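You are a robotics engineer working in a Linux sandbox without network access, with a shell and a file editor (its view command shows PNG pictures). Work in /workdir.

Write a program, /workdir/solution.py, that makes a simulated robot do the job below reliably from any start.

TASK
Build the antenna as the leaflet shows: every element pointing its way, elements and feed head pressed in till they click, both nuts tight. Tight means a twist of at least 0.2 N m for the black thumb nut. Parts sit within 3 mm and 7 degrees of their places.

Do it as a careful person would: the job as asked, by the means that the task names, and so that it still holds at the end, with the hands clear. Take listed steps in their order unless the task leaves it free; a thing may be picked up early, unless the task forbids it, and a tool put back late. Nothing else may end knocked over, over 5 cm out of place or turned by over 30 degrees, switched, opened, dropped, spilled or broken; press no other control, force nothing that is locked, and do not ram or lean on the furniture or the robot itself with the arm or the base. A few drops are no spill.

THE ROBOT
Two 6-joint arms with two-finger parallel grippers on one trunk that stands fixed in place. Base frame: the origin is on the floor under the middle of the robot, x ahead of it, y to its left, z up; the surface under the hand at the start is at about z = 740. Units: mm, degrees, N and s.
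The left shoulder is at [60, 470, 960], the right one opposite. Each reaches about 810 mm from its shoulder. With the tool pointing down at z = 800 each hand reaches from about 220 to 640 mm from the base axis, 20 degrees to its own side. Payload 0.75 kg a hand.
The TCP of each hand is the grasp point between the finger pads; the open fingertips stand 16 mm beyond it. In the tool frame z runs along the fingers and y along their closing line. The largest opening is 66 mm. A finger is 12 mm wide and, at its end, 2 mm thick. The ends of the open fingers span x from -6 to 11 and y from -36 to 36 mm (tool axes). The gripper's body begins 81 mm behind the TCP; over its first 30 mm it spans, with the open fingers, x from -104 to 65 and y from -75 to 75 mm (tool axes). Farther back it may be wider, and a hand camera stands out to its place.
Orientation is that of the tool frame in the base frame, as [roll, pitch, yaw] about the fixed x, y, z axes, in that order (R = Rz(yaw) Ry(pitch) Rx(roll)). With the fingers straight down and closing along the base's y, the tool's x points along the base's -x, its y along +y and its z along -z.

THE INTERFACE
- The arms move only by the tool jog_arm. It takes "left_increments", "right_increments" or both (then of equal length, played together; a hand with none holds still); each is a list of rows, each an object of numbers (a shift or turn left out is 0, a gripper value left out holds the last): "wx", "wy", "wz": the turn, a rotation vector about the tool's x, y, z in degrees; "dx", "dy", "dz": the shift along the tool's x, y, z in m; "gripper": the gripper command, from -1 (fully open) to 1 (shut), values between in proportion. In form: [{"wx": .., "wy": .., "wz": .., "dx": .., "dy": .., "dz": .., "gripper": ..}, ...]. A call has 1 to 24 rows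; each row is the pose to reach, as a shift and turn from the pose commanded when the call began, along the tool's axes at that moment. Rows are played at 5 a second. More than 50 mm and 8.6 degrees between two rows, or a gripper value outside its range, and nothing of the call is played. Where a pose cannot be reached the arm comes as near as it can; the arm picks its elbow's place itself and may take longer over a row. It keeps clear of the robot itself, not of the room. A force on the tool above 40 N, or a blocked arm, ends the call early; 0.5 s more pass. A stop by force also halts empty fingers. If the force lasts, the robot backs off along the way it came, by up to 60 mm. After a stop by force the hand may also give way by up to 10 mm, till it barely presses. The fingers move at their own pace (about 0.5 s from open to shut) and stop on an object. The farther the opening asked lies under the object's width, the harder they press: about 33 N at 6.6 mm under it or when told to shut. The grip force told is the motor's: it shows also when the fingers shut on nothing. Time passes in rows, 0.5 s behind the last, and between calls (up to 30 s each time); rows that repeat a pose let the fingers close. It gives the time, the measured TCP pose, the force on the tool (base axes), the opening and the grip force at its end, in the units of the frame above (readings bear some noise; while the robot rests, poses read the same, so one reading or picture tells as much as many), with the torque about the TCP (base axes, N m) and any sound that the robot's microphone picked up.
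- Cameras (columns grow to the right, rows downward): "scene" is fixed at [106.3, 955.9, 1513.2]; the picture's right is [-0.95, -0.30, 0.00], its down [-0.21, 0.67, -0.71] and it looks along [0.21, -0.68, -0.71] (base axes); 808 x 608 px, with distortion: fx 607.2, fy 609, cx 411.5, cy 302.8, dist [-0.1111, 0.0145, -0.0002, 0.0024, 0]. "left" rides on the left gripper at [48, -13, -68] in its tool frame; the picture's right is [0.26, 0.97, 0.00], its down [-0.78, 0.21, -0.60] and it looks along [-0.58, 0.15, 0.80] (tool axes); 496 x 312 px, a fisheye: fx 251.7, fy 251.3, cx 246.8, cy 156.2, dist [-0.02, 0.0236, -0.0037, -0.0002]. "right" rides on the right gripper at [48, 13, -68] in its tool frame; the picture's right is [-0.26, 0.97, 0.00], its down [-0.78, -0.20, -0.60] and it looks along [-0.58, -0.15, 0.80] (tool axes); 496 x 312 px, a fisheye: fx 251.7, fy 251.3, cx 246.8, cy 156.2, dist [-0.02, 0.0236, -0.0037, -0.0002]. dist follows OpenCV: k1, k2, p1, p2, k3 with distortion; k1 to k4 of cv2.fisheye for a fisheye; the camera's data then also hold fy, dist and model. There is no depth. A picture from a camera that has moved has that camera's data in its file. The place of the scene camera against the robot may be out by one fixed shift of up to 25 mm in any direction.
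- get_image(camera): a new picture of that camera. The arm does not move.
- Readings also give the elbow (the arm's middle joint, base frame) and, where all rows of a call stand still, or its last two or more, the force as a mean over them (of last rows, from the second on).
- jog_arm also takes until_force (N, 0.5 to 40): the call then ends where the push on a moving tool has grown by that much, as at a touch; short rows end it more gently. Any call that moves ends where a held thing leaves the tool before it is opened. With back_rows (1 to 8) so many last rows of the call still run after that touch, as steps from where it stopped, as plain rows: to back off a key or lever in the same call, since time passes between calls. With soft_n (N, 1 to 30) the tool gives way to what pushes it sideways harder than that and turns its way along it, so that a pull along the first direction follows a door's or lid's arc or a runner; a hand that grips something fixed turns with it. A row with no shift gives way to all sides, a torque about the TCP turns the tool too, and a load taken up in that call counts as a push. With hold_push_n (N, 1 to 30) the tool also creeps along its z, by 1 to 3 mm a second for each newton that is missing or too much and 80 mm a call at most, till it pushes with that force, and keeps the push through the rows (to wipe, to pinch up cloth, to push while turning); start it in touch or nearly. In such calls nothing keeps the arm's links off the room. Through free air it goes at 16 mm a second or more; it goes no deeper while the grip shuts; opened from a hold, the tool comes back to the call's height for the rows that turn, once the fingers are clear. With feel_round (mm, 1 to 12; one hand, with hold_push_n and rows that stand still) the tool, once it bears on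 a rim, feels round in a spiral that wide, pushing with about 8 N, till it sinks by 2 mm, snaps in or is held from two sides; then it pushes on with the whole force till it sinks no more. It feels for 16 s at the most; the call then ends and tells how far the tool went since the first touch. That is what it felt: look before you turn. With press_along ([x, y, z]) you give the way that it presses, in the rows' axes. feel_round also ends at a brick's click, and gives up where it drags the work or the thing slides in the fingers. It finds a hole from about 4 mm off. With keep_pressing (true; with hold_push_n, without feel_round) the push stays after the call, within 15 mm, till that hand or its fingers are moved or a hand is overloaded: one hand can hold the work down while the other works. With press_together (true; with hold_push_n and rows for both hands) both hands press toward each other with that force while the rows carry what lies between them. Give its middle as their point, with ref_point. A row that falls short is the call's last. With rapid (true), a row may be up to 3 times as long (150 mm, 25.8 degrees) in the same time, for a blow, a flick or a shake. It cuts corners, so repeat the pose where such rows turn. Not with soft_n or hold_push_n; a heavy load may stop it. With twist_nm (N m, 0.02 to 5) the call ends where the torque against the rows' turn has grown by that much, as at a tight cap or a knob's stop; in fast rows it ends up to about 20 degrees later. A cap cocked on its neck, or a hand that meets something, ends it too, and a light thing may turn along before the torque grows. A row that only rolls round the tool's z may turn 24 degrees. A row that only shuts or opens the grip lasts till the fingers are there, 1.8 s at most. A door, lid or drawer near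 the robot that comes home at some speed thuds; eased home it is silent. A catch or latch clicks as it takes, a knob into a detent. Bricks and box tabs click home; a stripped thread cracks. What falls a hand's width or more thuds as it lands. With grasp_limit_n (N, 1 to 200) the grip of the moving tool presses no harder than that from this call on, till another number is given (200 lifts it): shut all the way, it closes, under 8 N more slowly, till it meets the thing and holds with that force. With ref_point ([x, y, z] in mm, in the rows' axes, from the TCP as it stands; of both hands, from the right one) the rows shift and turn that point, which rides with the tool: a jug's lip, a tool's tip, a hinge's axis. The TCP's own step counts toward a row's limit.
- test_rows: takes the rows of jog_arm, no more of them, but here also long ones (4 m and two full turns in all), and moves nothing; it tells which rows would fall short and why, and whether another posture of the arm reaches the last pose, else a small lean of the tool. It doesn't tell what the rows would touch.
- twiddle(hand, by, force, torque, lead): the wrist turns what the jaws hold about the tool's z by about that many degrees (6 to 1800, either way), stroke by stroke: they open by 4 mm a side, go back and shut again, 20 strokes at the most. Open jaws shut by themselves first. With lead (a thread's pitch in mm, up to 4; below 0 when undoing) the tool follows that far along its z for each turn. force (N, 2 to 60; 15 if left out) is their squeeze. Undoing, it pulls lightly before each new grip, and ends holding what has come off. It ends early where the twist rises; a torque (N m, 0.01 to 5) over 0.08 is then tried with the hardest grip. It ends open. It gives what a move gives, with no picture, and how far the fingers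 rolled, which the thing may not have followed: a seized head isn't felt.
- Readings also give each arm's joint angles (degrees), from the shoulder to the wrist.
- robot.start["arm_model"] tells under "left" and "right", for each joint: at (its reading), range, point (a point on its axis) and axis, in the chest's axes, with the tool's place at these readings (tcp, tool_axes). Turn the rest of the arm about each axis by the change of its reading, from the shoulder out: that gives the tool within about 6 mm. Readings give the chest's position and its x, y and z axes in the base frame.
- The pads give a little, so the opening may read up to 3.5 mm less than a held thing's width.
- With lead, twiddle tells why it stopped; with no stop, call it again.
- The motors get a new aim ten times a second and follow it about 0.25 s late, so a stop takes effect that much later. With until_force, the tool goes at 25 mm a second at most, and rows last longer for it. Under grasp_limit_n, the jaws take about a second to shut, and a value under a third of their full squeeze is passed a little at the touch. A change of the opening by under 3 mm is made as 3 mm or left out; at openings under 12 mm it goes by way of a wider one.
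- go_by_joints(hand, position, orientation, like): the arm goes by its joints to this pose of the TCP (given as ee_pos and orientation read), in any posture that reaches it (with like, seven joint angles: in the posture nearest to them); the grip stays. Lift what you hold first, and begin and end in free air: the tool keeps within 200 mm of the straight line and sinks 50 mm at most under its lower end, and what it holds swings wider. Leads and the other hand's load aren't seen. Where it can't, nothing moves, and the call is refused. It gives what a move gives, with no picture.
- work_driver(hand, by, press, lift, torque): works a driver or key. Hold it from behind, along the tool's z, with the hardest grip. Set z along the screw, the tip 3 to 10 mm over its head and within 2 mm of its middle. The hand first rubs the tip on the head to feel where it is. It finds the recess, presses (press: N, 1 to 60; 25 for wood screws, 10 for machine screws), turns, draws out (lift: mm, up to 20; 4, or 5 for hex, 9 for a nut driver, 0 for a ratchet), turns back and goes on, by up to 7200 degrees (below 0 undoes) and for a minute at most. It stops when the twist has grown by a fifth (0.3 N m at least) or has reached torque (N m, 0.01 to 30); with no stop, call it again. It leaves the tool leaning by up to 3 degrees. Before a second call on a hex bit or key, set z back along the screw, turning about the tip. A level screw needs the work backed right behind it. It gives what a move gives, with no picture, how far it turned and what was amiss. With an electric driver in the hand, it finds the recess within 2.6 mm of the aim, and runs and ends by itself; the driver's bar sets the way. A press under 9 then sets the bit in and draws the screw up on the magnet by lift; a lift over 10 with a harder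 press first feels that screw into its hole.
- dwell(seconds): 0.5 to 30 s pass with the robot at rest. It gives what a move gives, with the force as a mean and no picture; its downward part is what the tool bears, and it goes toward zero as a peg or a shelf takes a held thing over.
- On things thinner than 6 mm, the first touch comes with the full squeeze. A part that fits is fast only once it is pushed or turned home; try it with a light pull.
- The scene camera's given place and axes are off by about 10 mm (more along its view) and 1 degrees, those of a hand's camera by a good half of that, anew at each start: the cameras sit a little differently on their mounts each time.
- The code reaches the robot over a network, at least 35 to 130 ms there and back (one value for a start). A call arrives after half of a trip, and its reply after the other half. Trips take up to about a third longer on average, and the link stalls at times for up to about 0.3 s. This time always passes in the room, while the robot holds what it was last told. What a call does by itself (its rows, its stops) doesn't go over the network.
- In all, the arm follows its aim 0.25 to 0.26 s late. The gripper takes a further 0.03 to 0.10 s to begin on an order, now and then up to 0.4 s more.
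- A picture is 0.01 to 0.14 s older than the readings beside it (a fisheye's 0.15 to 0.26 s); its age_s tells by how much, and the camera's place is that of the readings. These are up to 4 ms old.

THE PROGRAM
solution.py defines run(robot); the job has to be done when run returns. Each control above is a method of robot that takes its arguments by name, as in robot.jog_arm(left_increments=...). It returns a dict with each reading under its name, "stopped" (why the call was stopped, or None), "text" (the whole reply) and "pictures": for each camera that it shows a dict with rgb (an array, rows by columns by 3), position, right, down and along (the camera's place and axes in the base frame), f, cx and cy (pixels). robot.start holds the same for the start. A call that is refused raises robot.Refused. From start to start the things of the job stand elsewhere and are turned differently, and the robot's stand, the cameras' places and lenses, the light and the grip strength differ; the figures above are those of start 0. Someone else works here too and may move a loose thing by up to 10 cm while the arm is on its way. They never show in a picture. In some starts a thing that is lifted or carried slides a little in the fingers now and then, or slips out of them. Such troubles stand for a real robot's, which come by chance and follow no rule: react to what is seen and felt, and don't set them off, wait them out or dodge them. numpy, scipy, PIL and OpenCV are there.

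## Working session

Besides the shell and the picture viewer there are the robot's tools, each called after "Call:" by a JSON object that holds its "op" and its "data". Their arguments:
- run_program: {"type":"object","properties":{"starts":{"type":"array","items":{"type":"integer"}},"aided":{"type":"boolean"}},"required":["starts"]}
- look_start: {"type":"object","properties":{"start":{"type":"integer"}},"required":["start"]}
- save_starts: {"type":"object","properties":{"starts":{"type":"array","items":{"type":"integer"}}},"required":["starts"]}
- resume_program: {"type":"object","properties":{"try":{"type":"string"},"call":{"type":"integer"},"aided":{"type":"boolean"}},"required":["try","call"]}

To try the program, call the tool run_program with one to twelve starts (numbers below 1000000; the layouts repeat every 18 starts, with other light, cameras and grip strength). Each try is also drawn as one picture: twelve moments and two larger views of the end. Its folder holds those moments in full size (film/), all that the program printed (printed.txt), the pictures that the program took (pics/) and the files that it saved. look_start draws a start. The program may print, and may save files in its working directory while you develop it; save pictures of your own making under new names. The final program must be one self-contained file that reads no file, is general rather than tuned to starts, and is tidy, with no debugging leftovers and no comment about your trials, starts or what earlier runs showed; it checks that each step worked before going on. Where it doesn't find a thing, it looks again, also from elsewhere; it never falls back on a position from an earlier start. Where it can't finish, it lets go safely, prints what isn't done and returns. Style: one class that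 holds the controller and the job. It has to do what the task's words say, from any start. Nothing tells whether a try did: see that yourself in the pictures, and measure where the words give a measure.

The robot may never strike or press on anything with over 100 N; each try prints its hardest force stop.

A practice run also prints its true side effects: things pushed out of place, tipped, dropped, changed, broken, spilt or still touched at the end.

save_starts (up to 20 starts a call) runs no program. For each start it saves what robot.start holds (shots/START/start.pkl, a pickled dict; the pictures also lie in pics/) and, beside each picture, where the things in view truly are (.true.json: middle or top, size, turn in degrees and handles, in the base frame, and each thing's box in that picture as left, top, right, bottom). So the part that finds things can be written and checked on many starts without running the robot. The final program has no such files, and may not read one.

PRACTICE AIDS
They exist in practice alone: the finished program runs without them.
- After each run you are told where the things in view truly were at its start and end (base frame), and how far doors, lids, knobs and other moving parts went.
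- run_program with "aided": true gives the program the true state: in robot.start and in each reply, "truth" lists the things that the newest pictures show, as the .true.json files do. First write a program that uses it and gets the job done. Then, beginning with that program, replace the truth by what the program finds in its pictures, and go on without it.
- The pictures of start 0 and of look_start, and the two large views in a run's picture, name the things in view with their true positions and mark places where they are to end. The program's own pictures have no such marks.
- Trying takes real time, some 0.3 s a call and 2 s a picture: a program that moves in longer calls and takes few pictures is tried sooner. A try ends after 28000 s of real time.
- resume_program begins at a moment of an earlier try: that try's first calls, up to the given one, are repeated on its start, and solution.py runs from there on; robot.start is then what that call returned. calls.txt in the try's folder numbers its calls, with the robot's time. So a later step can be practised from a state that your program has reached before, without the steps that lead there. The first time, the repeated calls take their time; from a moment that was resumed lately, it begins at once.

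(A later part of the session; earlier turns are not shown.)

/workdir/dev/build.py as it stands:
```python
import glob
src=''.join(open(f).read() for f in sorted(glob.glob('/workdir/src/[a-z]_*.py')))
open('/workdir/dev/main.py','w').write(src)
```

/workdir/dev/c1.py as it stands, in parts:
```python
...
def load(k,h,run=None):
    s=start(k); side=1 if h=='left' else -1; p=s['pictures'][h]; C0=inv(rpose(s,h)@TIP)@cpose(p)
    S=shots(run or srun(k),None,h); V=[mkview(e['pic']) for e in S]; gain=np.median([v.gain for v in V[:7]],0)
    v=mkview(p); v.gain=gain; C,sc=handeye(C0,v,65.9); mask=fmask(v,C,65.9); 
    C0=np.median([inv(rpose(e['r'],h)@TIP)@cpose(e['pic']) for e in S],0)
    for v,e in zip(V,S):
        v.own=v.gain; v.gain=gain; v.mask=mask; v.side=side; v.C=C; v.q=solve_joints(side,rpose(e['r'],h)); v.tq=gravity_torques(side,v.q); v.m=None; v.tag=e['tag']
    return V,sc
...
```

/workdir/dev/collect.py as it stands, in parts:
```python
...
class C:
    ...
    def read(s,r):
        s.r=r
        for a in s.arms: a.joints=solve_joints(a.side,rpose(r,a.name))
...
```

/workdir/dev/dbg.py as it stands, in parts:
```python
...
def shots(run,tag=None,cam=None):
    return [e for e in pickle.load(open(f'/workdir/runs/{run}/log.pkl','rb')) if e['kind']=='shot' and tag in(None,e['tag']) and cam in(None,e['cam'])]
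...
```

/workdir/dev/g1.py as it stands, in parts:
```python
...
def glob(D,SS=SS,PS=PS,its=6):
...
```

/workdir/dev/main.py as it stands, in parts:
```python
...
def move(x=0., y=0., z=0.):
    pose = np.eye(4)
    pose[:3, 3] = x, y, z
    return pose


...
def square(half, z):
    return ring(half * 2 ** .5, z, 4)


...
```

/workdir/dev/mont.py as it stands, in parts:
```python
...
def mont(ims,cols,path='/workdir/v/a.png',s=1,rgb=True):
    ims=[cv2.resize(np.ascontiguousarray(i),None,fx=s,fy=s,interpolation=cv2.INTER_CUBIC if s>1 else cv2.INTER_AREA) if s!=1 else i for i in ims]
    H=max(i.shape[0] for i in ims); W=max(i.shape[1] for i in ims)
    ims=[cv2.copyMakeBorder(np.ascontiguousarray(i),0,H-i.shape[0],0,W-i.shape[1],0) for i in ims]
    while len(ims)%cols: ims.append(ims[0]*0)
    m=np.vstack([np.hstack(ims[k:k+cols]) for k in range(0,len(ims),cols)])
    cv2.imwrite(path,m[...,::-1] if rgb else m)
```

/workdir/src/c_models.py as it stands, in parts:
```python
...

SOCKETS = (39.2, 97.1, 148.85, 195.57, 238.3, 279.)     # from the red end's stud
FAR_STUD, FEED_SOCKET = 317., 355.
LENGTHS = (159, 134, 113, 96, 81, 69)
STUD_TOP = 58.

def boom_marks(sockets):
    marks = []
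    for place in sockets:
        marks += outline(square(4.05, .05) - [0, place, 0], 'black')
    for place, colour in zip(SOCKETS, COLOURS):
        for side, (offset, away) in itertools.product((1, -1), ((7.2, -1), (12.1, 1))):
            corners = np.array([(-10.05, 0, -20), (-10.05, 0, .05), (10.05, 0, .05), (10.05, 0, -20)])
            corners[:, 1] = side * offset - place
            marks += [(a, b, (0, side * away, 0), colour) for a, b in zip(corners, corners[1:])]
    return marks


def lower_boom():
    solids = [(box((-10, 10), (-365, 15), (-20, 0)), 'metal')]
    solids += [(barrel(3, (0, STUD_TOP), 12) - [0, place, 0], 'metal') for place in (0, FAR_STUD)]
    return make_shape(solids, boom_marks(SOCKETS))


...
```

```bash
cd /workdir; cat dev/collect.py dev/c1.py dev/r1.py
```

```text
import os,sys; sys.path.insert(0,'/workdir/dev')
from dbg import *
class C:
    def __init__(s,robot):
        s.robot=robot; s.log=[]; s.arms=[Record(name=n,side=k,half=np.array([.17,1.1,.42,.1,.25,.27]),slack=np.zeros(6)) for n,k in(('left',1),('right',-1))]
        s.read(robot.start)
    def say(s,*a): print(*a,file=open('notes.txt','a'))
    def read(s,r):
        s.r=r
        for a in s.arms: a.joints=solve_joints(a.side,rpose(r,a.name))
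    def follow(s,a,path,hold=1,g=None):
        aim=a.joints-SAG-a.slack; start=aim; q=a.joints; aims=[]; way=np.zeros(6)
        for t in path:
            m=abs(t-q)>.05; way=np.where(m,np.sign(t-q),way); aim=np.where(m,t-SAG+way*a.half,aim); q=np.where(m,t,q); aims.append(aim)
        A=links(a.side,start)[-1]; poses=[]; last=A; pa=start
        for c in aims:
            P=links(a.side,c)[-1]; d=to_step(inv(last)@P); n=int(max(norm(d[:3])/42,norm(d[3:])/7.6))+1
            poses+=[links(a.side,pa+(c-pa)*k/n)[-1] for k in range(1,n+1)]; last=P; pa=c
        poses+=[last]*hold; before=a.joints
        for k in range(0,len(poses),24):
            rows=[dict(zip(('dx','dy','dz','wx','wy','wz'),(to_step(inv(A)@P)*[.001,.001,.001,1,1,1]).tolist()),**({} if g is None else dict(gripper=g))) for P in poses[k:k+24]]
            s.read(s.robot.jog_arm(**{a.name+'_increments':rows})); A=poses[k:k+24][-1]
            if s.r['stopped']: s.say('STOP',s.r['stopped'])
        rev=(way*a.slack>.5*a.half)&(abs(path[-1]-before)<8)&(abs(path[-1]-before).max()<15)
        a.half=np.where(rev,np.clip(a.half-.15*(a.joints-path[-1])*way,.05,1.6),a.half)
        a.slack=np.clip(a.joints-SAG-aim,-a.half,a.half)
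        s.log.append(dict(kind='move',h=a.name,t=path[-1],q=a.joints,before=before,aim=aim,way=way,half=a.half))
    def jmove(s,a,P,g=None):
        b=solve_joints(a.side,P); q=a.joints; F=[links(a.side,q+(b-q)*t)[-1] for t in np.linspace(0,1,11)]
        D=np.array([to_step(inv(x)@y) for x,y in zip(F,F[1:])]); n=int(10*max(norm(D[:,:3],axis=1).max()/36,norm(D[:,3:],axis=1).max()/6.5))+1
        s.follow(a,[q+(b-q)*k/n for k in range(1,n+1)],hold=2,g=g)
    def line(s,a,P,hold=1):
        A=links(a.side,a.joints)[-1]; d=to_step(inv(A)@P); n=int(max(norm(d[:3])/10,norm(d[3:])/3))+1
        s.follow(a,[solve_joints(a.side,between(A,P,k/n)) for k in range(1,n+1)],hold)
    def shot(s,a,tag):
        p=s.robot.get_image(camera=a.name)['pictures'][a.name]
        s.log.append(dict(kind='shot',cam=a.name,pic=p,r={k:v for k,v in s.r.items() if k not in('pictures','text')},tag=tag,slack=a.slack))
def ok(a,P):
    q=solve_joints(a.side,P); return (q>LOWEST).all() and (q<HIGHEST).all() and q[2]>28
def tool(x,y,z,yaw,pitch,roll=0): return move(x,y,z)@turn('z',yaw)@turn('y',-pitch)@turn('x',roll)@DOWN
def run(robot):
    c=C(robot); L,R=c.arms; rng=np.random.default_rng(1)
    try:
        c.jmove(R,tool(270,-430,1000,0,0),-1)
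        V={L:0} if 0 else None
        left=[(330,130,980,0,0,0),(420,230,920,0,0,0),(540,240,960,170,-30,0),(420,330,930,-70,5,0),(400,90,930,60,10,-10),(420,180,900,10,0,25),(370,200,900,-20,35,0),
              (250,330,1000,0,0,0),(260,620,1000,0,0,0),(400,680,1000,0,0,0),(540,640,1000,0,10,0),(570,400,1000,0,10,0),(420,480,1000,0,0,0),(330,560,1000,160,0,0),(400,560,1000,75,0,0)]
        right=[(330,-30,980,0,0,0),(400,40,920,0,10,20),(480,0,960,170,-25,-15),(420,-10,930,70,10,0),(430,100,930,100,25,-20),(410,-20,900,-30,-5,20),(380,80,900,20,35,0),
              (250,-20,1000,0,0,0),(260,-270,1000,0,0,0),(400,-300,1000,0,0,0),(550,-280,1000,0,10,0),(540,-110,1000,20,20,0),(330,-200,1000,-160,0,0),(400,-180,1000,-75,0,0)]
        for a,views in((L,left),(R,right)):
            for k,v in enumerate(views):
                P=tool(*v)
                if not ok(a,P): c.say('unreach',a.name,v,solve_joints(a.side,P)); continue
                c.jmove(a,P); c.shot(a,'boom' if k<7 else 'survey')
                if k in(1,5):
                    for i in range(3):
                        N=P@to_pose(rng.normal(0,[2,2,2 if i<2 else 15,1,1,1])); e=[]
                        for it in range(3):
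                            c.line(a,N); d=to_step(inv(N)@links(a.side,a.joints)[-1]); e.append((round(norm(d[:3]),1).item(),round(norm(d[3:]),1).item()))
                        c.say(e,a.half)
            c.jmove(a,tool(270,430*a.side,1000,0,0))
    finally: pickle.dump(c.log,open('log.pkl','wb'))
from dbg import *
def handeye(C,v,w):
    sh=finger_outline(w);v.pose=C;best=None
    for dz in(-9,-3,3,9):
        P0=move(*(C[:3,2]*dz)); sc,R=slide(v,sh,P0,48,step=3)
        r=fit([v],sh,np.eye(4),[6,6,6,.3,.3,.3],start=placed(P0,apply(C@R@inv(C),[P0[:3,3]])[0]),reaches=(8,5,3,2))
        if best is None or r.score>best.score: best=r
    return inv(best.pose)@C,best.score
def fmask(v,C,w):
    sh=make_shape([(finger_solid(s,w),'black') for s in(1,-1)],spacing=50)
    g=np.stack(np.meshgrid(np.arange(0,496,2)+.5,np.arange(0,312,2)+.5),-1).reshape(-1,2)
    b=blocks(sh,C[:3,3],apply(C,rays(v,g)*300),.7).reshape(156,248)
    m=cv2.resize(cv2.dilate(b.astype('u1'),np.ones((3,3))),(496,312),interpolation=cv2.INTER_NEAREST)
    return np.where(m>0,0,1e9).astype('f4')
def spots(v):
    hsv=cv2.cvtColor(v.image*v.gain.astype('f4')*np.array([.88,1,1.14],'f4')/3,cv2.COLOR_RGB2HSV);out=[]
    for i,c in enumerate(COLOURS):
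        m=(abs(wrap(hsv[...,0]-HUES[c]))<[13,13,13,35,18,25][i])&(hsv[...,1]>(.42 if c=='blue' else .27))&(hsv[...,2]>.15)&(v.mask>1)
        n,_,st,cen=cv2.connectedComponentsWithStats(m.astype('u1'))
        out+=[(i,*cen[k],st[k,4]) for k in range(1,n) if 4<st[k,4]<3000]
    return np.array(out)
def locate(v):
    S=spots(v); d=rays(v,S[:,1:3])@v.pose[:3,:3].T; P=v.pose[:3,3]+d*((788-v.pose[2,3])/d[:,2:]); best=(-1,)
    B=np.array([[0,-s+k*9.6,0] for s in SOCKETS for k in(-1,1)]); K=np.repeat(range(6),2)
    for p,c in zip(P,S[:,0]):
        if not 385<p[0]<560: continue
        for b in B[K==c]:
            for yaw in range(-9,10):
                M=move(*p[:2],790)@turn('z',yaw)@move(*-b); D=norm(apply(M,B)[:,None,:2]-P[:,:2],axis=2)+1e3*(K[:,None]!=S[:,0])
                sc=np.exp(-(D.min(1)/8)**2).sum()
                if sc>best[0]: best=(sc,M)
    return best
LB=lower_boom()
def cam(side,q,tq,x,C): return links(side,q+x[:6]+x[6:12]*tq+x[12:18]*np.tanh(tq/.03))[-1]@TIP@to_pose(x[18:24])@C
SP=np.r_[[2]*6,.01,.5,.5,2,2,2,[.2]*6,[.7]*3,[.2]*3]; X0=np.zeros(24); X0[1]=3.2; X0[2]=-.5; X0[9]=.9; X0[10]=1.3
def solve(V,x,B,sp=SP):
    def res(z):
        Bx=B@to_pose([*z[24:26],0,0,0,z[26]]); r=[]
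        for v in V:
            if v.m is None: continue
            f=v.m; L=inv(cam(v.side,v.q,v.tq,z[:24],v.C))@Bx; P=apply(L,f.points); P*=(norm(f.ahead,axis=1)/norm(P,axis=1))[:,None]
            r.append(((f.slope*P).sum(1)-f.offset)*f.w)
        r=np.concatenate(r); return np.r_[np.sign(r)*np.sqrt(np.log1p(r*r))*.5,(z[:24]-X0)/sp,z[24:]/[50,50,5]]
    z=least_squares(res,np.r_[x,0,0,0],max_nfev=12,method='lm' if 0 else 'trf').x
    return z[:24],B@to_pose([*z[24:26],0,0,0,z[26]])
def load(k,h,run=None):
    s=start(k); side=1 if h=='left' else -1; p=s['pictures'][h]; C0=inv(rpose(s,h)@TIP)@cpose(p)
    S=shots(run or srun(k),None,h); V=[mkview(e['pic']) for e in S]; gain=np.median([v.gain for v in V[:7]],0)
    v=mkview(p); v.gain=gain; C,sc=handeye(C0,v,65.9); mask=fmask(v,C,65.9); 
    C0=np.median([inv(rpose(e['r'],h)@TIP)@cpose(e['pic']) for e in S],0)
    for v,e in zip(V,S):
        v.own=v.gain; v.gain=gain; v.mask=mask; v.side=side; v.C=C; v.q=solve_joints(side,rpose(e['r'],h)); v.tq=gravity_torques(side,v.q); v.m=None; v.tag=e['tag']
    return V,sc
def calib(V,B=None):
    x=X0.copy()
    for v in V: v.pose=cam(v.side,v.q,v.tq,x,v.C)
    order=list(range(len(V)))
    if B is None:
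        c=[locate(V[i]) for i in(0,1,3,7)]; j=int(np.argmax([a[0] for a in c])); B=c[j][1]; j=(0,1,3,7)[j]; order.remove(j); order.insert(0,j)
    else: order=[6,4,1,3,2,0,5]+order[7:]
    for i in order+order[:3]:
        v=V[i]; v.pose=cam(v.side,v.q,v.tq,x,v.C); n=sum(u.m is not None for u in V)
        sc,R=slide(v,LB,B,40 if n<1 else 24 if n<4 else 12); st=v.pose@R@inv(v.pose)@B
        r=fit([v],LB,st,[10,10,10,3,3,3],reaches=(7,5,3,2,1.5)); v.score=r.score; v.count=r.count
        if r.score>.4 and r.count>120:
            v.m=r.matches[0][1]; v.m.w=r.good*np.where(v.m.crease,.5,1); x,B=solve(V,x,B)
    for v in V: v.pose=cam(v.side,v.q,v.tq,x,v.C)
    return x,B
def rms(v,B):
    if v.m is None: return -1
    f=v.m;P=apply(inv(v.pose)@B,f.points);P*=(norm(f.ahead,axis=1)/norm(P,axis=1))[:,None]; return np.sqrt(np.average(((f.slope*P).sum(1)-f.offset)**2,weights=f.w))
if __name__=='__main__':
  for k in map(int,sys.argv[1:]):
    o={}
    for h in('left','right'):
        V,sc=load(k,h); x,B=calib(V,o['left'][2] if o else None); o[h]=(V,x,B)
        print(k,h[0],'%.2f'%sc,to_step(B)[[0,1,5]],'dq',x[:6].round(1),'fl',x[7:12].round(1),' '.join('%.1f'%rms(v,B) for v in V if v.count>120))
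        for v in V: v.image=v.image.astype('u1')
    pickle.dump(o,open(f'/tmp/cal{k}.pkl','wb'))
from dbg import *
def cal(k):
    o=pickle.load(open(f'/tmp/cal{k}.pkl','rb'))
    for h in o:
        for v in o[h][0]: v.image=v.image.astype('f4')
    return o
def rect(V,M,xs,ys,res,screens=(),pick=None):
    g=np.stack(np.meshgrid(np.arange(*xs,res),np.arange(*ys,res)),-1); P=np.c_[g.reshape(-1,2),np.zeros(g.size//2)]; W=apply(M,P); acc=0;ws=1e-12
    for v in V:
        A=apply(inv(v.pose),W); ok=in_sight(v,A,screens); c=sample(v.image,project(v,A).reshape(g.shape)).reshape(-1,3)*v.gain
        cos=np.maximum(unit(v.pose[:3,3]-W)@M[:3,2],0); w=ok*(cos*100/norm(A,axis=1))**(pick or 6); acc=acc+c*w[:,None]; ws=ws+w
    im=np.clip(acc/ws[:,None]*[.88,1,1.14]*110,0,255).reshape(g.shape[:2]+(3,)).astype('u1')
    for x in range(int(np.ceil(xs[0]/10))*10,xs[1],10):
        u=int((x-xs[0])/res); im[:6 if x%50 else 12,u]=255,0,0
        if x%50==0: cv2.putText(im,str(x),(u+2,22),0,.45,(255,0,0))
    for y in range(int(np.ceil(ys[0]/10))*10,ys[1],10):
        u=int((y-ys[0])/res); im[u,:6 if y%50 else 12]=255,0,0
        if y%50==0: cv2.putText(im,str(y),(14,u+4),0,.45,(255,0,0))
    return im
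if __name__=='__main__':
    out=[]
    for k in(7,11):
        o=cal(k); Vs=[]
        for h in o:
            for v in o[h][0]:
                if v.m is not None: v.pose=inv(o[h][2])@v.pose; Vs.append(v)
        top=turn('z',-90)  # x=along s, y=+x
        out.append(rect(Vs,top,(-50,400),(-20,20),.25))
        out.append(rect(Vs,move(z=-45)@top,(-50,400),(-60,60),.25,[(LB,np.eye(4),0.)] if (LB:=lower_boom()) else 0))
        side=np.array([[0,0,-1,0],[-1,0,0,0],[0,1,0,0],[0,0,0,1.]])
        out.append(rect(Vs,move(-3)@side,(-50,400),(-55,70),.25,pick=12))
    cv2.imwrite('/workdir/v/a.png',np.vstack(out)[...,::-1])
```

```bash
cd /workdir; cat dev/g1.py; cat dev/mont.py; python3 - <<'E'
import json,glob
t=json.load(open(glob.glob('/workdir/shots/0/pics/*scene*.true.json')[0]))
print(type(t)); 
for x in (t if isinstance(t,list) else t.get('things',t)): print(x)
E
ls shots/0/pics; ls /tmp/cal*
```

```text
from c1 import *
import c1
from r1 import cal
import scipy.sparse as sps
GN=['s0','s1','s2','s3','s4','s5','bin','bout','hole','hw','end0','end1','stud1','srad','stop','scale']
def geo_jac(f,L):
    P=f.points; g=f.slope@L[:3,:3]; J=np.zeros((len(P),len(GN))); s=-P[:,1]; mark=f.solid<0; S=np.array(SOCKETS); i=abs(s[:,None]-S).argmin(1); d=s-S[i]; n=np.arange(len(P))
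    J[n[mark],i[mark]]=-g[mark,1]
    hole=mark&(abs(d)<5.5); band=mark&~hole
    J[:,6]=band*(abs(d)<9.5)*-g[:,1]*np.sign(d); J[:,7]=band*(abs(d)>9.5)*-g[:,1]*np.sign(d)
    J[:,8]=hole*np.where(abs(d)>abs(P[:,0]),-g[:,1]*np.sign(d),g[:,0]*np.sign(P[:,0]))
    b=f.solid==0; J[:,9]=(b|band)*(g[:,0]*P[:,0]/10+g[:,2]*P[:,2]/10)
    J[:,10]=b*(abs(s-s[b].min(initial=1e3))<1e-6)*(s<0)*-g[:,1]; J[:,11]=b*(abs(s-s[b].max(initial=0))<1e-6)*(s>350)*-g[:,1]
    st=f.solid>0; J[:,12]=(f.solid==2)*-g[:,1]; J[:,13]=st*(g[:,0]*P[:,0]+g[:,1]*(P[:,1]+FAR_STUD*(f.solid==2)))/3; J[:,14]=st*(P[:,2]>STUD_TOP-.01)*g[:,2]
    J[:,15]=(g*P).sum(1)/100
    return J
def compress(v,B):
    f=v.m; L=inv(v.pose)@B; P=apply(L,f.points); P*=(norm(f.ahead,axis=1)/norm(P,axis=1))[:,None]; r=(f.slope*P).sum(1)-f.offset
    g=f.slope@L[:3,:3]; A=np.c_[g,np.radians(np.cross(f.points,g)),geo_jac(f,L),r]*f.w[:,None]*.5
    return L,np.linalg.qr(A,mode='r')[:-1]
def tq2(side,q,k):
    fr=links(side,q); masses=[(1,.8,apply(fr[1],[0,0,230])),(2,.7,apply(fr[2],[0,0,200])),(5,.7,apply(fr[5],[-20+k[0],k[1],100]))]; t=np.zeros(6)
    for j,(F,a) in enumerate(zip(fr,(2,1,1,2,1,2))):
        for l,m,c in masses:
            if l>=j: d=c-F[:3,3]; t[j]+=.00981*m*(d[0]*F[1,a]-d[1]*F[0,a])
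    return t
def fk2(side,q,k):
    F=move(60,470*side,960)@turn('z',q[0])@turn('y',q[1]+BEND)@move(z=UPPER_ARM+k[0])@turn('y',q[2]-BEND)@move(z=FOREARM+k[1])@turn('z',q[3])@turn('y',q[4])@turn('z',q[5])
    return F@move(k[3],0,HAND+k[2])@TIP
def load_all(ks):
    D=[]
    for k in ks:
        o=cal(k); d=[]
        for h in o:
            V,x,B=o[h]; d.append((x,[(v.side,v.q,v.C,*compress(v,B),v.slack if hasattr(v,'slack') else 0,i) for i,v in enumerate(V) if v.m is not None and rms(v,B)<1.5 and v.score>.5]))
        D.append((k,o['left'][2],d))
    return D
# shared: geo16, z, kin4, com2, dq6, flex6, play6
NG=len(GN); SS=np.r_[[2]*6,1,1,1,1,5,5,3,1,5,1e-3,20,[1e-2,1e-2,3,3],[10,3],[1e-3,3,3,1e-3,3,1e-3],[.01,1,1,2,2,2],[.3]*6]
SS[:6]=5; SS[12]=8;SS[11]=10
PS=np.r_[[1.5,1.5,1.5,2,2,2.5],[.01,.05,.05,.4,.5,.3],[.05]*6,[.3]*3,[.15]*3]
def view_res(sh,x,b,B0,view):
    side,q,C,L,R=view[:5]; g=sh[:NG]; z,kin,com,dq,fl,pl=np.split(sh[NG:],[1,5,7,13,19]); t=tq2(side,q,com)
    Cm=fk2(side,q+dq+x[:6]+(fl+x[6:12])*t+(pl+x[12:18])*np.tanh(t/.02),kin)@to_pose(x[18:])@C
    return R@np.r_[to_step(inv(L)@inv(Cm)@move(b[0],b[1],z[0])@B0@turn('z',b[2])),g,1]
def glob(D,SS=SS,PS=PS,its=6):
    ns=len(SS); n=ns+51*len(D); z=np.zeros(n); pr=1/np.r_[SS,np.tile(np.r_[PS,PS,100,100,10],len(D))]**2
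    for it in range(its):
        H=np.diag(pr); g=pr*z; tot=[]
        for i,(k,B0,d) in enumerate(D):
            o=ns+51*i
            for a,(x0,views) in enumerate(d):
                id=np.r_[:ns,o+24*a:o+24*a+24,o+48:o+51]
                for view in views:
                    f=lambda y:view_res(y[:ns],y[ns:ns+24],y[ns+24:],B0,view); y=z[id]; r=f(y); J=np.zeros((len(r),len(id))); J[:,:NG]=view[4][:,6:6+NG]
                    for j in range(NG,len(id)): y2=y.copy(); y2[j]+=1e-4; J[:,j]=(f(y2)-r)/1e-4
                    w=1/(1+r[:6]@r[:6]/(30 if it>2 else 1e5)); H[np.ix_(id,id)]+=w*J.T@J; g[id]+=w*J.T@r; tot.append((r[:6]@r[:6],r[6:]@r[6:],a,view[6]))
        z=z-np.linalg.solve(H,g); tot=np.array(tot); print(it,np.median(tot[:,:2],0),tot[:,:2].mean(0),flush=True)
    print(dict(zip(GN,z[:NG].round(2).tolist()))); print([a.round(2).tolist() for a in np.split(z[NG:ns],[1,5,7,13,19])])
    X=z[ns:].reshape(len(D),51); A=np.vstack([X[:,:24],X[:,24:48]]); print('std',A.std(0)); print('L',X[:,:24].mean(0)); print('R',X[:,24:48].mean(0))
    for a in(0,1): print([ (i,round(np.median(tot[(tot[:,2]==a)&(tot[:,3]==i),0]).item(),1)) for i in range(15) if ((tot[:,2]==a)&(tot[:,3]==i)).sum()>2])
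    return z
if __name__=='__main__':
    D=load_all([0,1,2,3,4,5,8,9,11,15,16]); z=glob(D)
import cv2, numpy as np
def mont(ims,cols,path='/workdir/v/a.png',s=1,rgb=True):
    ims=[cv2.resize(np.ascontiguousarray(i),None,fx=s,fy=s,interpolation=cv2.INTER_CUBIC if s>1 else cv2.INTER_AREA) if s!=1 else i for i in ims]
    H=max(i.shape[0] for i in ims); W=max(i.shape[1] for i in ims)
    ims=[cv2.copyMakeBorder(np.ascontiguousarray(i),0,H-i.shape[0],0,W-i.shape[1],0) for i in ims]
    while len(ims)%cols: ims.append(ims[0]*0)
    m=np.vstack([np.hstack(ims[k:k+cols]) for k in range(0,len(ims),cols)])
    cv2.imwrite(path,m[...,::-1] if rgb else m)
<class 'dict'>
{'name': 'upper boom', 'centre': [268.0, 174.0, 758.0], 'size': [380.0, 20.0, 20.0], 'yaw': -90.0, 'tilt': 0, 'foot_top_z': [748.0, 768.0], 'box': [413, 222, 478, 374]}
{'name': 'red antenna element', 'centre': [568.0, 428.0, 747.0], 'size': [18.0, 159.0, 29.0], 'yaw': 74.0, 'tilt': 90, 'foot_top_z': [736.0, 759.0], 'box': [200, 328, 274, 401]}
{'name': 'red antenna element', 'centre': [595.0, -278.0, 747.0], 'size': [18.0, 159.0, 29.0], 'yaw': -4.0, 'tilt': 90, 'foot_top_z': [736.0, 759.0], 'box': [335, 139, 396, 155]}
{'name': 'orange antenna element', 'centre': [579.0, 236.0, 747.0], 'size': [18.0, 134.0, 29.0], 'yaw': 180.0, 'tilt': 90, 'foot_top_z': [736.0, 759.0], 'box': [246, 268, 314, 293]}
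{'name': 'orange antenna element', 'centre': [404.0, -77.0, 761.0], 'size': [18.0, 134.0, 29.0], 'yaw': 89.0, 'tilt': 3, 'foot_top_z': [742.0, 779.0], 'box': [386, 184, 448, 204]}
{'name': 'yellow antenna element', 'centre': [206.0, 367.0, 747.0], 'size': [18.0, 113.0, 29.0], 'yaw': -98.0, 'tilt': 90, 'foot_top_z': [736.0, 759.0], 'box': [434, 356, 468, 414]}
{'name': 'yellow antenna element', 'centre': [494.0, 118.0, 752.0], 'size': [18.0, 113.0, 29.0], 'yaw': -75.0, 'tilt': 90, 'foot_top_z': [740.0, 763.0], 'box': [339, 230, 354, 251]}
{'name': 'green antenna element', 'centre': [369.0, 593.0, 747.0], 'size': [18.0, 96.0, 29.0], 'yaw': -87.0, 'tilt': 90, 'foot_top_z': [736.0, 759.0], 'box': [280, 451, 315, 515]}
{'name': 'green antenna element', 'centre': [431.0, -7.0, 747.0], 'size': [18.0, 96.0, 29.0], 'yaw': -158.0, 'tilt': 90, 'foot_top_z': [736.0, 759.0], 'box': [376, 216, 417, 226]}
{'name': 'blue antenna element', 'centre': [543.0, 315.0, 747.0], 'size': [18.0, 81.0, 29.0], 'yaw': 141.0, 'tilt': 90, 'foot_top_z': [736.0, 759.0], 'box': [261, 297, 293, 333]}
{'name': 'blue antenna element', 'centre': [315.0, -173.0, 747.0], 'size': [18.0, 81.0, 29.0], 'yaw': -91.0, 'tilt': 90, 'foot_top_z': [736.0, 759.0], 'box': [457, 175, 471, 198]}
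{'name': 'purple antenna element', 'centre': [248.0, 598.0, 748.0], 'size': [18.0, 69.0, 29.0], 'yaw': -170.0, 'tilt': 90, 'foot_top_z': [736.0, 759.0], 'box': [359, 492, 411, 517]}
{'name': 'purple antenna element', 'centre': [589.0, 21.0, 748.0], 'size': [18.0, 69.0, 29.0], 'yaw': -87.0, 'tilt': 90, 'foot_top_z': [736.0, 759.0], 'box': [306, 205, 324, 228]}
{'name': 'brass spacer', 'centre': [258.0, 646.0, 750.0], 'size': [20.0, 19.0, 20.0], 'yaw': -179.0, 'tilt': 0, 'foot_top_z': [740.0, 760.0], 'box': [357, 528, 373, 548]}
{'name': 'white spacer', 'centre': [352.0, 327.0, 750.0], 'size': [20.0, 19.0, 20.0], 'yaw': 5.0, 'tilt': 0, 'foot_top_z': [740.0, 760.0], 'box': [371, 336, 384, 354]}
{'name': 'black thumb nut', 'centre': [260.0, -161.0, 756.0], 'size': [26.0, 25.0, 17.0], 'yaw': 130.0, 'tilt': 0, 'foot_top_z': [748.0, 765.0], 'box': [485, 182, 497, 194]}
000_left.json
000_left.png
000_left.true.json
000_right.json
000_right.png
000_right.true.json
000_scene.json
000_scene.png
000_scene.true.json
/tmp/cal0.pkl
/tmp/cal1.pkl
/tmp/cal10.pkl
/tmp/cal11.pkl
/tmp/cal12.pkl
/tmp/cal13.pkl
/tmp/cal14.pkl
/tmp/cal15.pkl
/tmp/cal16.pkl
/tmp/cal17.pkl
/tmp/cal2.pkl
/tmp/cal3.pkl
/tmp/cal4.pkl
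/tmp/cal5.pkl
/tmp/cal6.pkl
/tmp/cal7.pkl
/tmp/cal8.pkl
/tmp/cal9.pkl
```

View /workdir/start0/pics/000_scene.png

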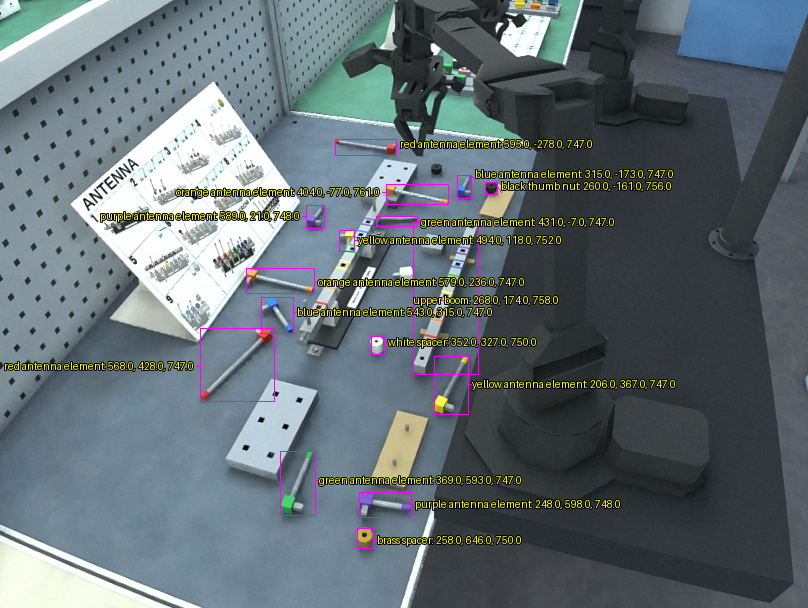

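```bash
cd /workdir; export OMP_NUM_THREADS=1 OPENBLAS_NUM_THREADS=1
python3 - <<'E'
import re
p='src/c_models.py'; s=open(p).read()
s=s.replace("SOCKETS = (39.2, 97.1, 148.85, 195.57, 238.3, 279.) ","SOCKETS = (39., 96., 147., 193., 235., 275.) ").replace("317., 355.","312., 349.").replace("STUD_TOP = 58.","STUD_TOP = 57.").replace("square(4.05","square(4.0").replace("((7.2, -1), (12.1, 1))","((7., -1), (12., 1))").replace("(-365, 15)","(-363, 17)").replace("(-10.05, 0, -20)","(-10.05, 0, -18)").replace("(10.05, 0, -20)","(10.05, 0, -18)")
open(p,'w').write(s)
p='dev/c1.py'; s=open(p).read()
s=s.replace("(788-","(809-").replace("move(*p[:2],790)","move(*p[:2],811)").replace("X0[1]=3.2; X0[2]=-.5; X0[9]=.9; X0[10]=1.3","X0[9]=1.4").replace("SP=np.r_[[2]*6,.01,.5,.5,2,2,2,[.2]*6,[.7]*3,[.2]*3]","SP=np.r_[1,1,1,2,2,2.5,.01,.1,.1,.6,.6,.6,[.05]*6,[.7]*3,[.2]*3]")
open(p,'w').write(s)
E
python3 dev/build.py; cd dev; (python3 c1.py 0 1 2 3 4 5 6 7 8 > /tmp/a.txt &  python3 c1.py 9 10 11 12 13 14 15 16 17 > /tmp/b.txt; wait); cat /tmp/a.txt /tmp/b.txt
```

```text
0 l 0.97 [448.73 360.72  -0.45] dq [-0.  -0.6  0.2 -1.3 -0.1 -1.8] fl [-0.   0.1  0.4 -0.1  0. ] 0.3 0.3 0.2 0.4 0.4 0.3 0.3 0.4 0.4
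0 r 0.97 [454.38 362.21  -0.14] dq [-0.   0.5 -0.4 -0.4 -0.1 -1.7] fl [-0.1 -0.   0.7  0.4 -0. ] 0.4 0.6 0.5 0.4 0.4 0.4
1 l 0.94 [443.19 474.66   1.21] dq [0.  0.  0.1 3.8 1.8 1.9] fl [-0.   0.   0.1 -0.4  0. ] 0.4 0.3 0.3 0.3 0.4 0.3 0.3 0.3 0.4 0.4
1 r 0.93 [434.16 470.29   0.94] dq [ 0.  -0.4 -0.4  2.6  1.   0.6] fl [0.  0.  0.9 0.6 0.1] 0.4 0.5 0.4 0.4
2 l 0.90 [450.77 362.26  -0.14] dq [-0.  -0.5  0.8 -0.7 -1.3 -2.9] fl [ 0.  -0.1 -0.1 -0.1 -0.1] 0.3 0.3 0.3 0.4 0.4 0.3 0.5 0.4 0.5
2 r 0.91 [439.92 369.71   0.58] dq [-0.  -0.1  0.1  1.6  0.3  1.2] fl [-0.   0.   0.6  0.7  0.1] 0.4 0.4 0.4 0.4 0.5 0.4
3 l 0.96 [454.06 375.79   1.44] dq [-0.  -0.1  0.1  4.1 -0.7  3.1] fl [-0.   0.   0.3 -0.1  0. ] 0.3 0.3 0.3 0.4 0.4 0.3 0.3 0.4 0.4
3 r 0.97 [448.07 366.57   0.41] dq [ 0.  -0.1 -0.1  1.  -0.6  3.3] fl [-0.   0.   0.4  0.3  0. ] 0.3 0.5 0.4 0.4 0.3 0.3
4 l 0.95 [438.71 366.35   0.28] dq [-0.  -0.6  1.   0.7  2.3 -2.8] fl [ 0.  -0.1  0.4 -0.4  0. ] 0.4 0.4 0.4 0.4 0.4 0.3 0.4 0.5 0.4
4 r 0.81 [445.69 371.49   0.6 ] dq [-0.  -0.9 -1.5  0.5  1.9  2.1] fl [ 0.2 -0.   1.1  1.1 -0. ] 0.6 1.0 0.5 0.5 0.5 0.5
5 l 0.95 [445.18 358.93  -0.43] dq [ 0.  -0.6  0.6 -1.8  0.4 -5.8] fl [ 0.  -0.   0.2 -0.   0. ] 0.3 0.3 0.2 0.4 0.4 0.3 0.3 0.4 0.4
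5 r 0.97 [437.56 369.44   0.56] dq [ 0.  -0.3 -0.1  2.1  1.6  1.9] fl [ 0.  -0.   0.5  0.1  0.1] 0.4 0.7 0.4 0.3 0.4 0.4
6 l 0.97 [448.27 367.66   0.39] dq [-0.  -0.5  0.4  1.1  0.3  2.1] fl [ 0.  -0.   0.4  0.   0.1] 0.2 0.3 0.2 0.4 0.4 0.4 0.3 0.4 0.4
6 r 0.84 [452.8  380.38   0.83] dq [-0.  -2.8 -1.2  1.4 -1.8 -0.5] fl [0.3 0.1 2.  3.1 0.1] 0.7 1.2 0.9 0.6 0.8 0.8
7 l 0.93 [443.14 257.52  -0.8 ] dq [ 0.  -0.8  0.4 -2.5  0.6 -0.8] fl [ 0.   0.   0.3 -0.2  0. ] 0.2 0.3 0.4 0.4 0.4 0.4 0.3 0.5
7 r 0.95 [442.59 264.05  -0.13] dq [-0.  -0.2  0.   0.5  2.2  6.4] fl [-0.   0.   0.7  0.6  0. ] 0.6 0.4 -1.0 -1.0 0.4 0.4 0.3 0.5 0.4
8 l 0.94 [506.01 312.01  -0.43] dq [ 0.  -0.6  0.3 -0.8 -2.2 -0.7] fl [ 0.   0.   0.4 -0.3 -0.1] 0.2 0.3 0.3 0.4 0.3 0.3 0.3 0.5
8 r 0.96 [502.87 312.65  -0.17] dq [ 0.  -0.  -0.1 -0.1 -0.2  2.9] fl [-0.  -0.   0.6  0.4 -0.1] 0.5 0.3 0.4 0.4 0.4 0.4
9 l 0.95 [454.42 471.34   0.73] dq [ 0.  -0.2 -0.2  2.3 -1.2  0.9] fl [ 0.   0.   0.4 -0.2  0.1] 0.3 0.3 0.3 0.3 0.4 0.4 0.3 0.3 0.4
9 r 0.98 [463.19 459.35  -0.56] dq [-0.   0.   0.1 -1.1 -1.3  1.1] fl [-0.   0.   0.9 -0.   0.1] 0.4 0.4 0.4 0.4
10 l 0.90 [508.32 509.1   -0.45] dq [ 0.  -0.  -0.1 -1.4 -1.8  0.7] fl [-0.  -0.   0.5 -0.  -0.1] 0.4 0.3 0.3 0.5 0.3 0.3 0.3 0.5 0.3
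10 r 0.99 [495.14 517.92   0.5 ] dq [-0.  -0.2 -0.4  1.7 -0.6 -2.4] fl [ 0.  -0.   1.2  0.   0.1] 0.4 0.5 0.4
11 l 0.93 [457.74 269.2    0.62] dq [-0.   0.1  0.3  1.9 -2.1  2.2] fl [-0.  -0.  -0.1 -0.1  0. ] 0.2 0.4 0.4 0.5 0.3 0.3 0.4 0.7
11 r 0.94 [441.21 265.06   0.13] dq [ 0.  -0.5 -0.3  0.2  2.7 -4.3] fl [ 0.1 -0.   0.5  0.1  0.1] 0.4 0.3 0.2 0.4 0.4 0.3 0.3 0.3 0.4
12 l 0.88 [460.71 462.43  -0.2 ] dq [ 0.  -0.1 -0.3 -0.6 -2.5  5.7] fl [-0.   0.   0.1  0.2  0. ] 0.4 0.4 0.2 0.3 0.4 0.4 0.3 0.4 0.4 0.3
12 r 0.96 [446.92 467.45   0.32] dq [-0.  -0.1 -0.4  1.2  0.  -1. ] fl [ 0.  -0.   1.3 -0.2  0. ] 0.4 0.4 0.4 0.4
13 l 0.92 [507.11 502.84  -1.05] dq [ 0.  -0.2  0.  -3.5 -1.7 -4.5] fl [ 0.  -0.   0.4 -0.2 -0.2] 0.4 0.3 0.4 0.3 0.6 0.4 0.4 0.3 0.5 0.3
13 r 0.55 [438.45 506.55   5.36] dq [-0.   0.8  1.   4.8 -0.4 -3. ] fl [-0.1  0.   1.5 -0.6 -0.3] 0.7 -1.0 0.5 -1.0 -1.0
14 l 0.94 [446.42 456.06  -0.96] dq [ 0.  -0.5  0.2 -2.9  1.2 -1. ] fl [ 0.  -0.   0.6  0.1  0. ] 0.3 0.4 0.2 0.3 0.5 0.4 0.4 0.4 0.4 0.4
14 r 0.95 [455.59 458.19  -0.57] dq [ 0.  -0.6  0.3 -2.3  1.6 -0.9] fl [ 0.   0.   1.2 -0.1  0. ] 0.4 0.5 0.4 0.4
15 l 0.97 [447.94 256.42  -0.76] dq [ 0.  -0.6  0.2 -2.8 -0.6  1.6] fl [ 0.   0.   0.4 -0.3  0.1] 0.2 0.4 0.4 0.4 0.3 0.4 0.3 0.4
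15 r 0.95 [442.46 270.86   0.75] dq [-0.  -0.4 -0.   1.9 -0.1  2. ] fl [ 0.  -0.1  0.3  0.1  0. ] 0.4 0.5 0.4 0.4 0.4 0.4 0.4 0.5 0.5
16 l 0.97 [500.43 466.45   0.2 ] dq [-0.   0.  -0.1  0.7 -0.1 -1. ] fl [-0.   0.   0.3 -0.1  0. ] 0.3 0.2 0.3 0.3 0.5 0.3 0.3 0.3 0.3
16 r 0.97 [504.67 460.87  -0.18] dq [-0.  -0.1 -0.2 -0.8 -0.2 -1.4] fl [ 0.  -0.   1.1  0.4  0.2] 0.5 0.4 0.4 0.3 0.4 0.4
17 l 0.96 [499.62 514.5    0.12] dq [-0.  -0.1  0.   0.1 -0.  -0.9] fl [ 0.  -0.   0.3  0.  -0.2] 0.4 0.3 0.4 0.3 0.6 0.5 0.4 0.4 0.5 0.3
17 r 0.94 [482.34 517.21   0.65] dq [-0.  -0.5 -0.2  1.9  2.3 -1.5] fl [ 0.  -0.   1.1  0.   0.2] 0.5 0.6 0.5 0.4
```

```bash
cd /workdir/dev; export OMP_NUM_THREADS=1 OPENBLAS_NUM_THREADS=1; sed -i 's/load_all(\[0,1,2,3,4,5,8,9,11,15,16\])/load_all([0,1,2,3,5,7,8,9,10,11,12,14,15,16,17])/' g1.py; time python3 g1.py; python3 r1.py
```

```text
0 [3766.25    0.83] [6323.26    0.97]
1 [7.1  0.63] [30.63  0.86]
2 [1.47 0.63] [2.   0.86]
3 [1.42 0.63] [2.   0.86]
4 [1.41 0.63] [2.18 0.86]
5 [1.68 0.64] [2.36 0.86]
{'s0': 0.01, 's1': -0.03, 's2': -0.07, 's3': -0.09, 's4': -0.1, 's5': -0.1, 'bin': -0.0, 'bout': -0.0, 'hole': -0.0, 'hw': -0.01, 'end0': 0.62, 'end1': 0.47, 'stud1': -0.11, 'srad': -0.09, 'stop': -0.23, 'scale': -0.0}
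[[0.5], [-0.0, -0.0, -1.24, 0.41], [-23.75, -2.89], [-0.0, -0.2, -0.16, 0.0, 0.06, 0.0], [0.0, 0.02, -0.0, -0.05, -0.33, 1.2], [0.0, -0.0, -0.0, -0.01, 0.03, -0.06]]
std [0.68 0.38 0.48 1.85 1.33 2.62 0.   0.02 0.02 0.14 0.26 0.03 0.   0.   0.   0.02 0.01 0.02 0.2  0.13 0.13 0.18 0.19 0.01]
L [-0.03 -0.08  0.24 -0.13 -0.54  0.07  0.   -0.    0.   -0.03 -0.09 -0.01  0.   -0.    0.    0.01 -0.   -0.01  0.06  0.08  0.03  0.06  0.04 -0.  ]
R [-0.3   0.07 -0.25  0.6   0.54  0.4   0.    0.   -0.    0.03  0.09  0.01  0.    0.   -0.   -0.01  0.    0.01 -0.06  0.19 -0.03 -0.15 -0.03 -0.  ]
[(0, 1.2), (1, 2.0), (2, 1.5), (3, 2.0), (4, 1.9), (5, 1.1), (6, 1.5), (7, 1.0), (9, 0.6), (12, 2.7)]
[(0, 2.0), (1, 3.0), (2, 3.4), (3, 2.3), (4, 0.9), (5, 1.6), (6, 1.7), (7, 1.7), (9, 2.4)]
real	0m22.435s
user	0m17.700s
sys	0m0.313s
```

View /workdir/v/a.png

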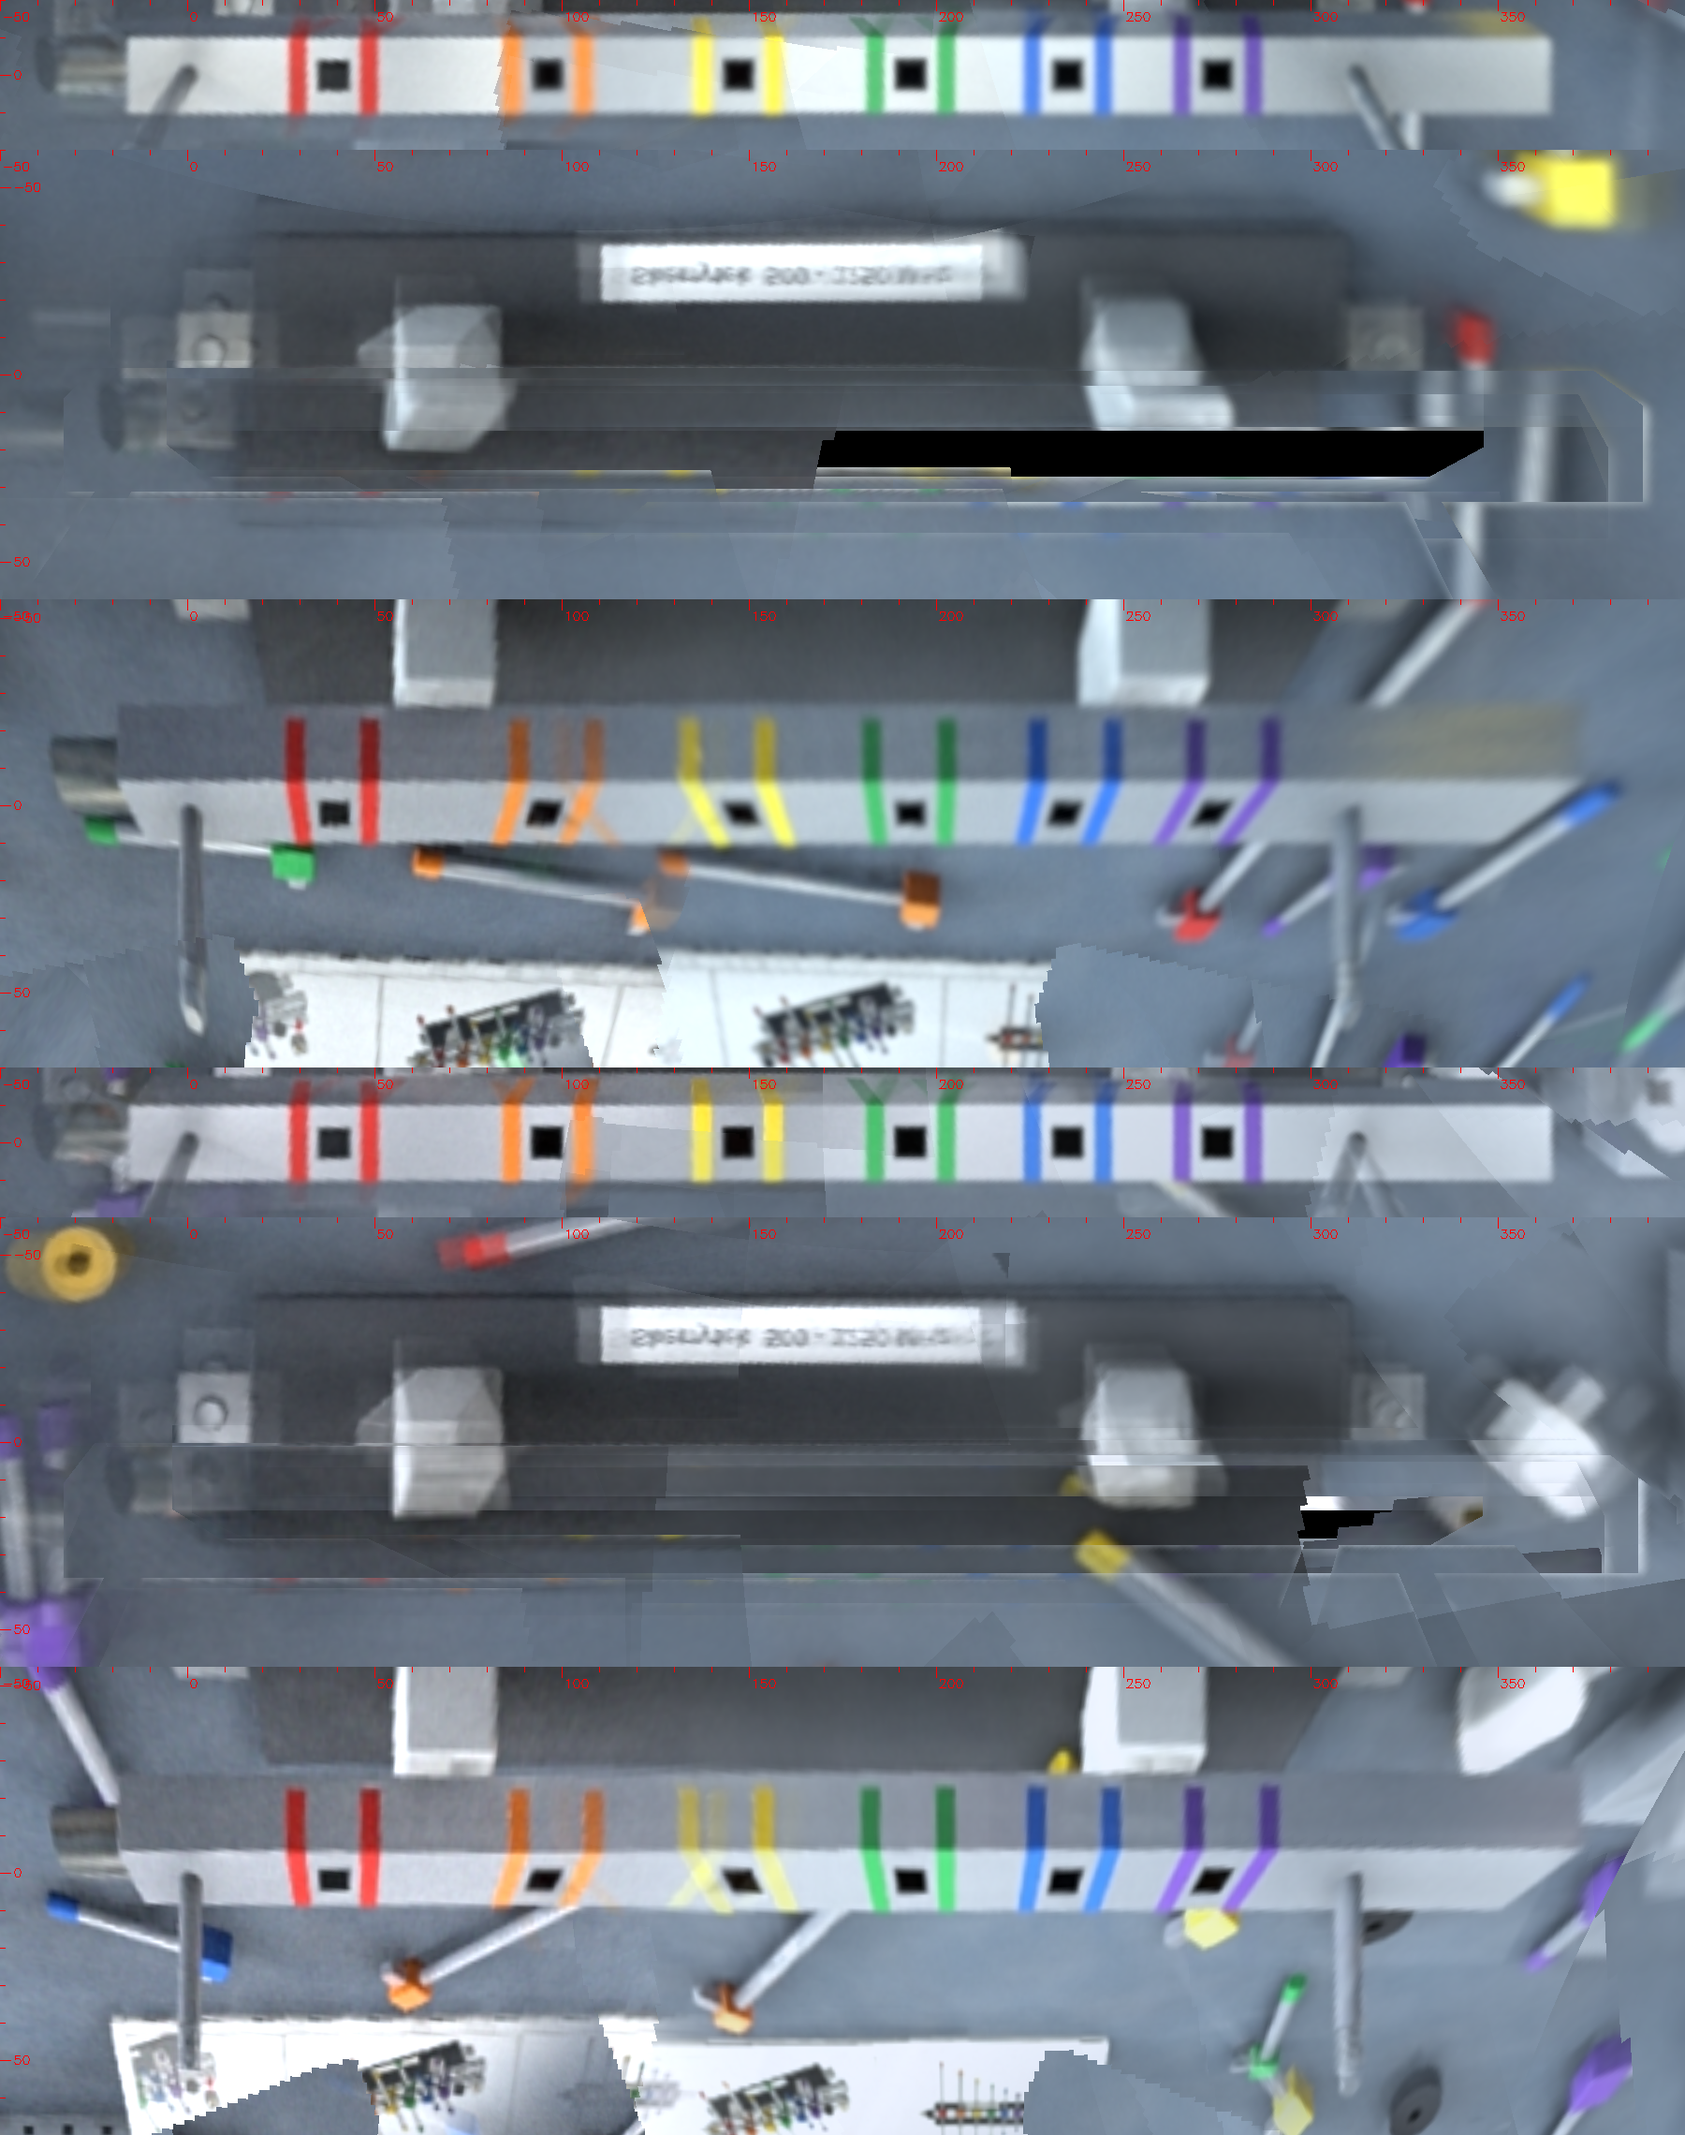

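```bash
cd /workdir/dev; export OMP_NUM_THREADS=1; python3 - <<'E'
from dbg import *
S=shots('005_start0'); print([(e['tag'],e['cam']) for e in S])
ims=[]
for e in S:
    if e['tag'] in('feed','sp','stud','el','ub','nut'):
        ims.append((255*(e['pic']['rgb'][20:230,110:390]/255.)**.7).astype('u1'))
print(len(ims)); mont(ims[:16],4,s=1.4)
E
```

```text
[('l9', 'left'), ('feed', 'left'), ('feed', 'left'), ('feed', 'left'), ('sp', 'left'), ('stud', 'left'), ('stud', 'left'), ('el', 'left'), ('el', 'left'), ('ub', 'left'), ('ub', 'left'), ('nut', 'right'), ('nut', 'right')]
12
```

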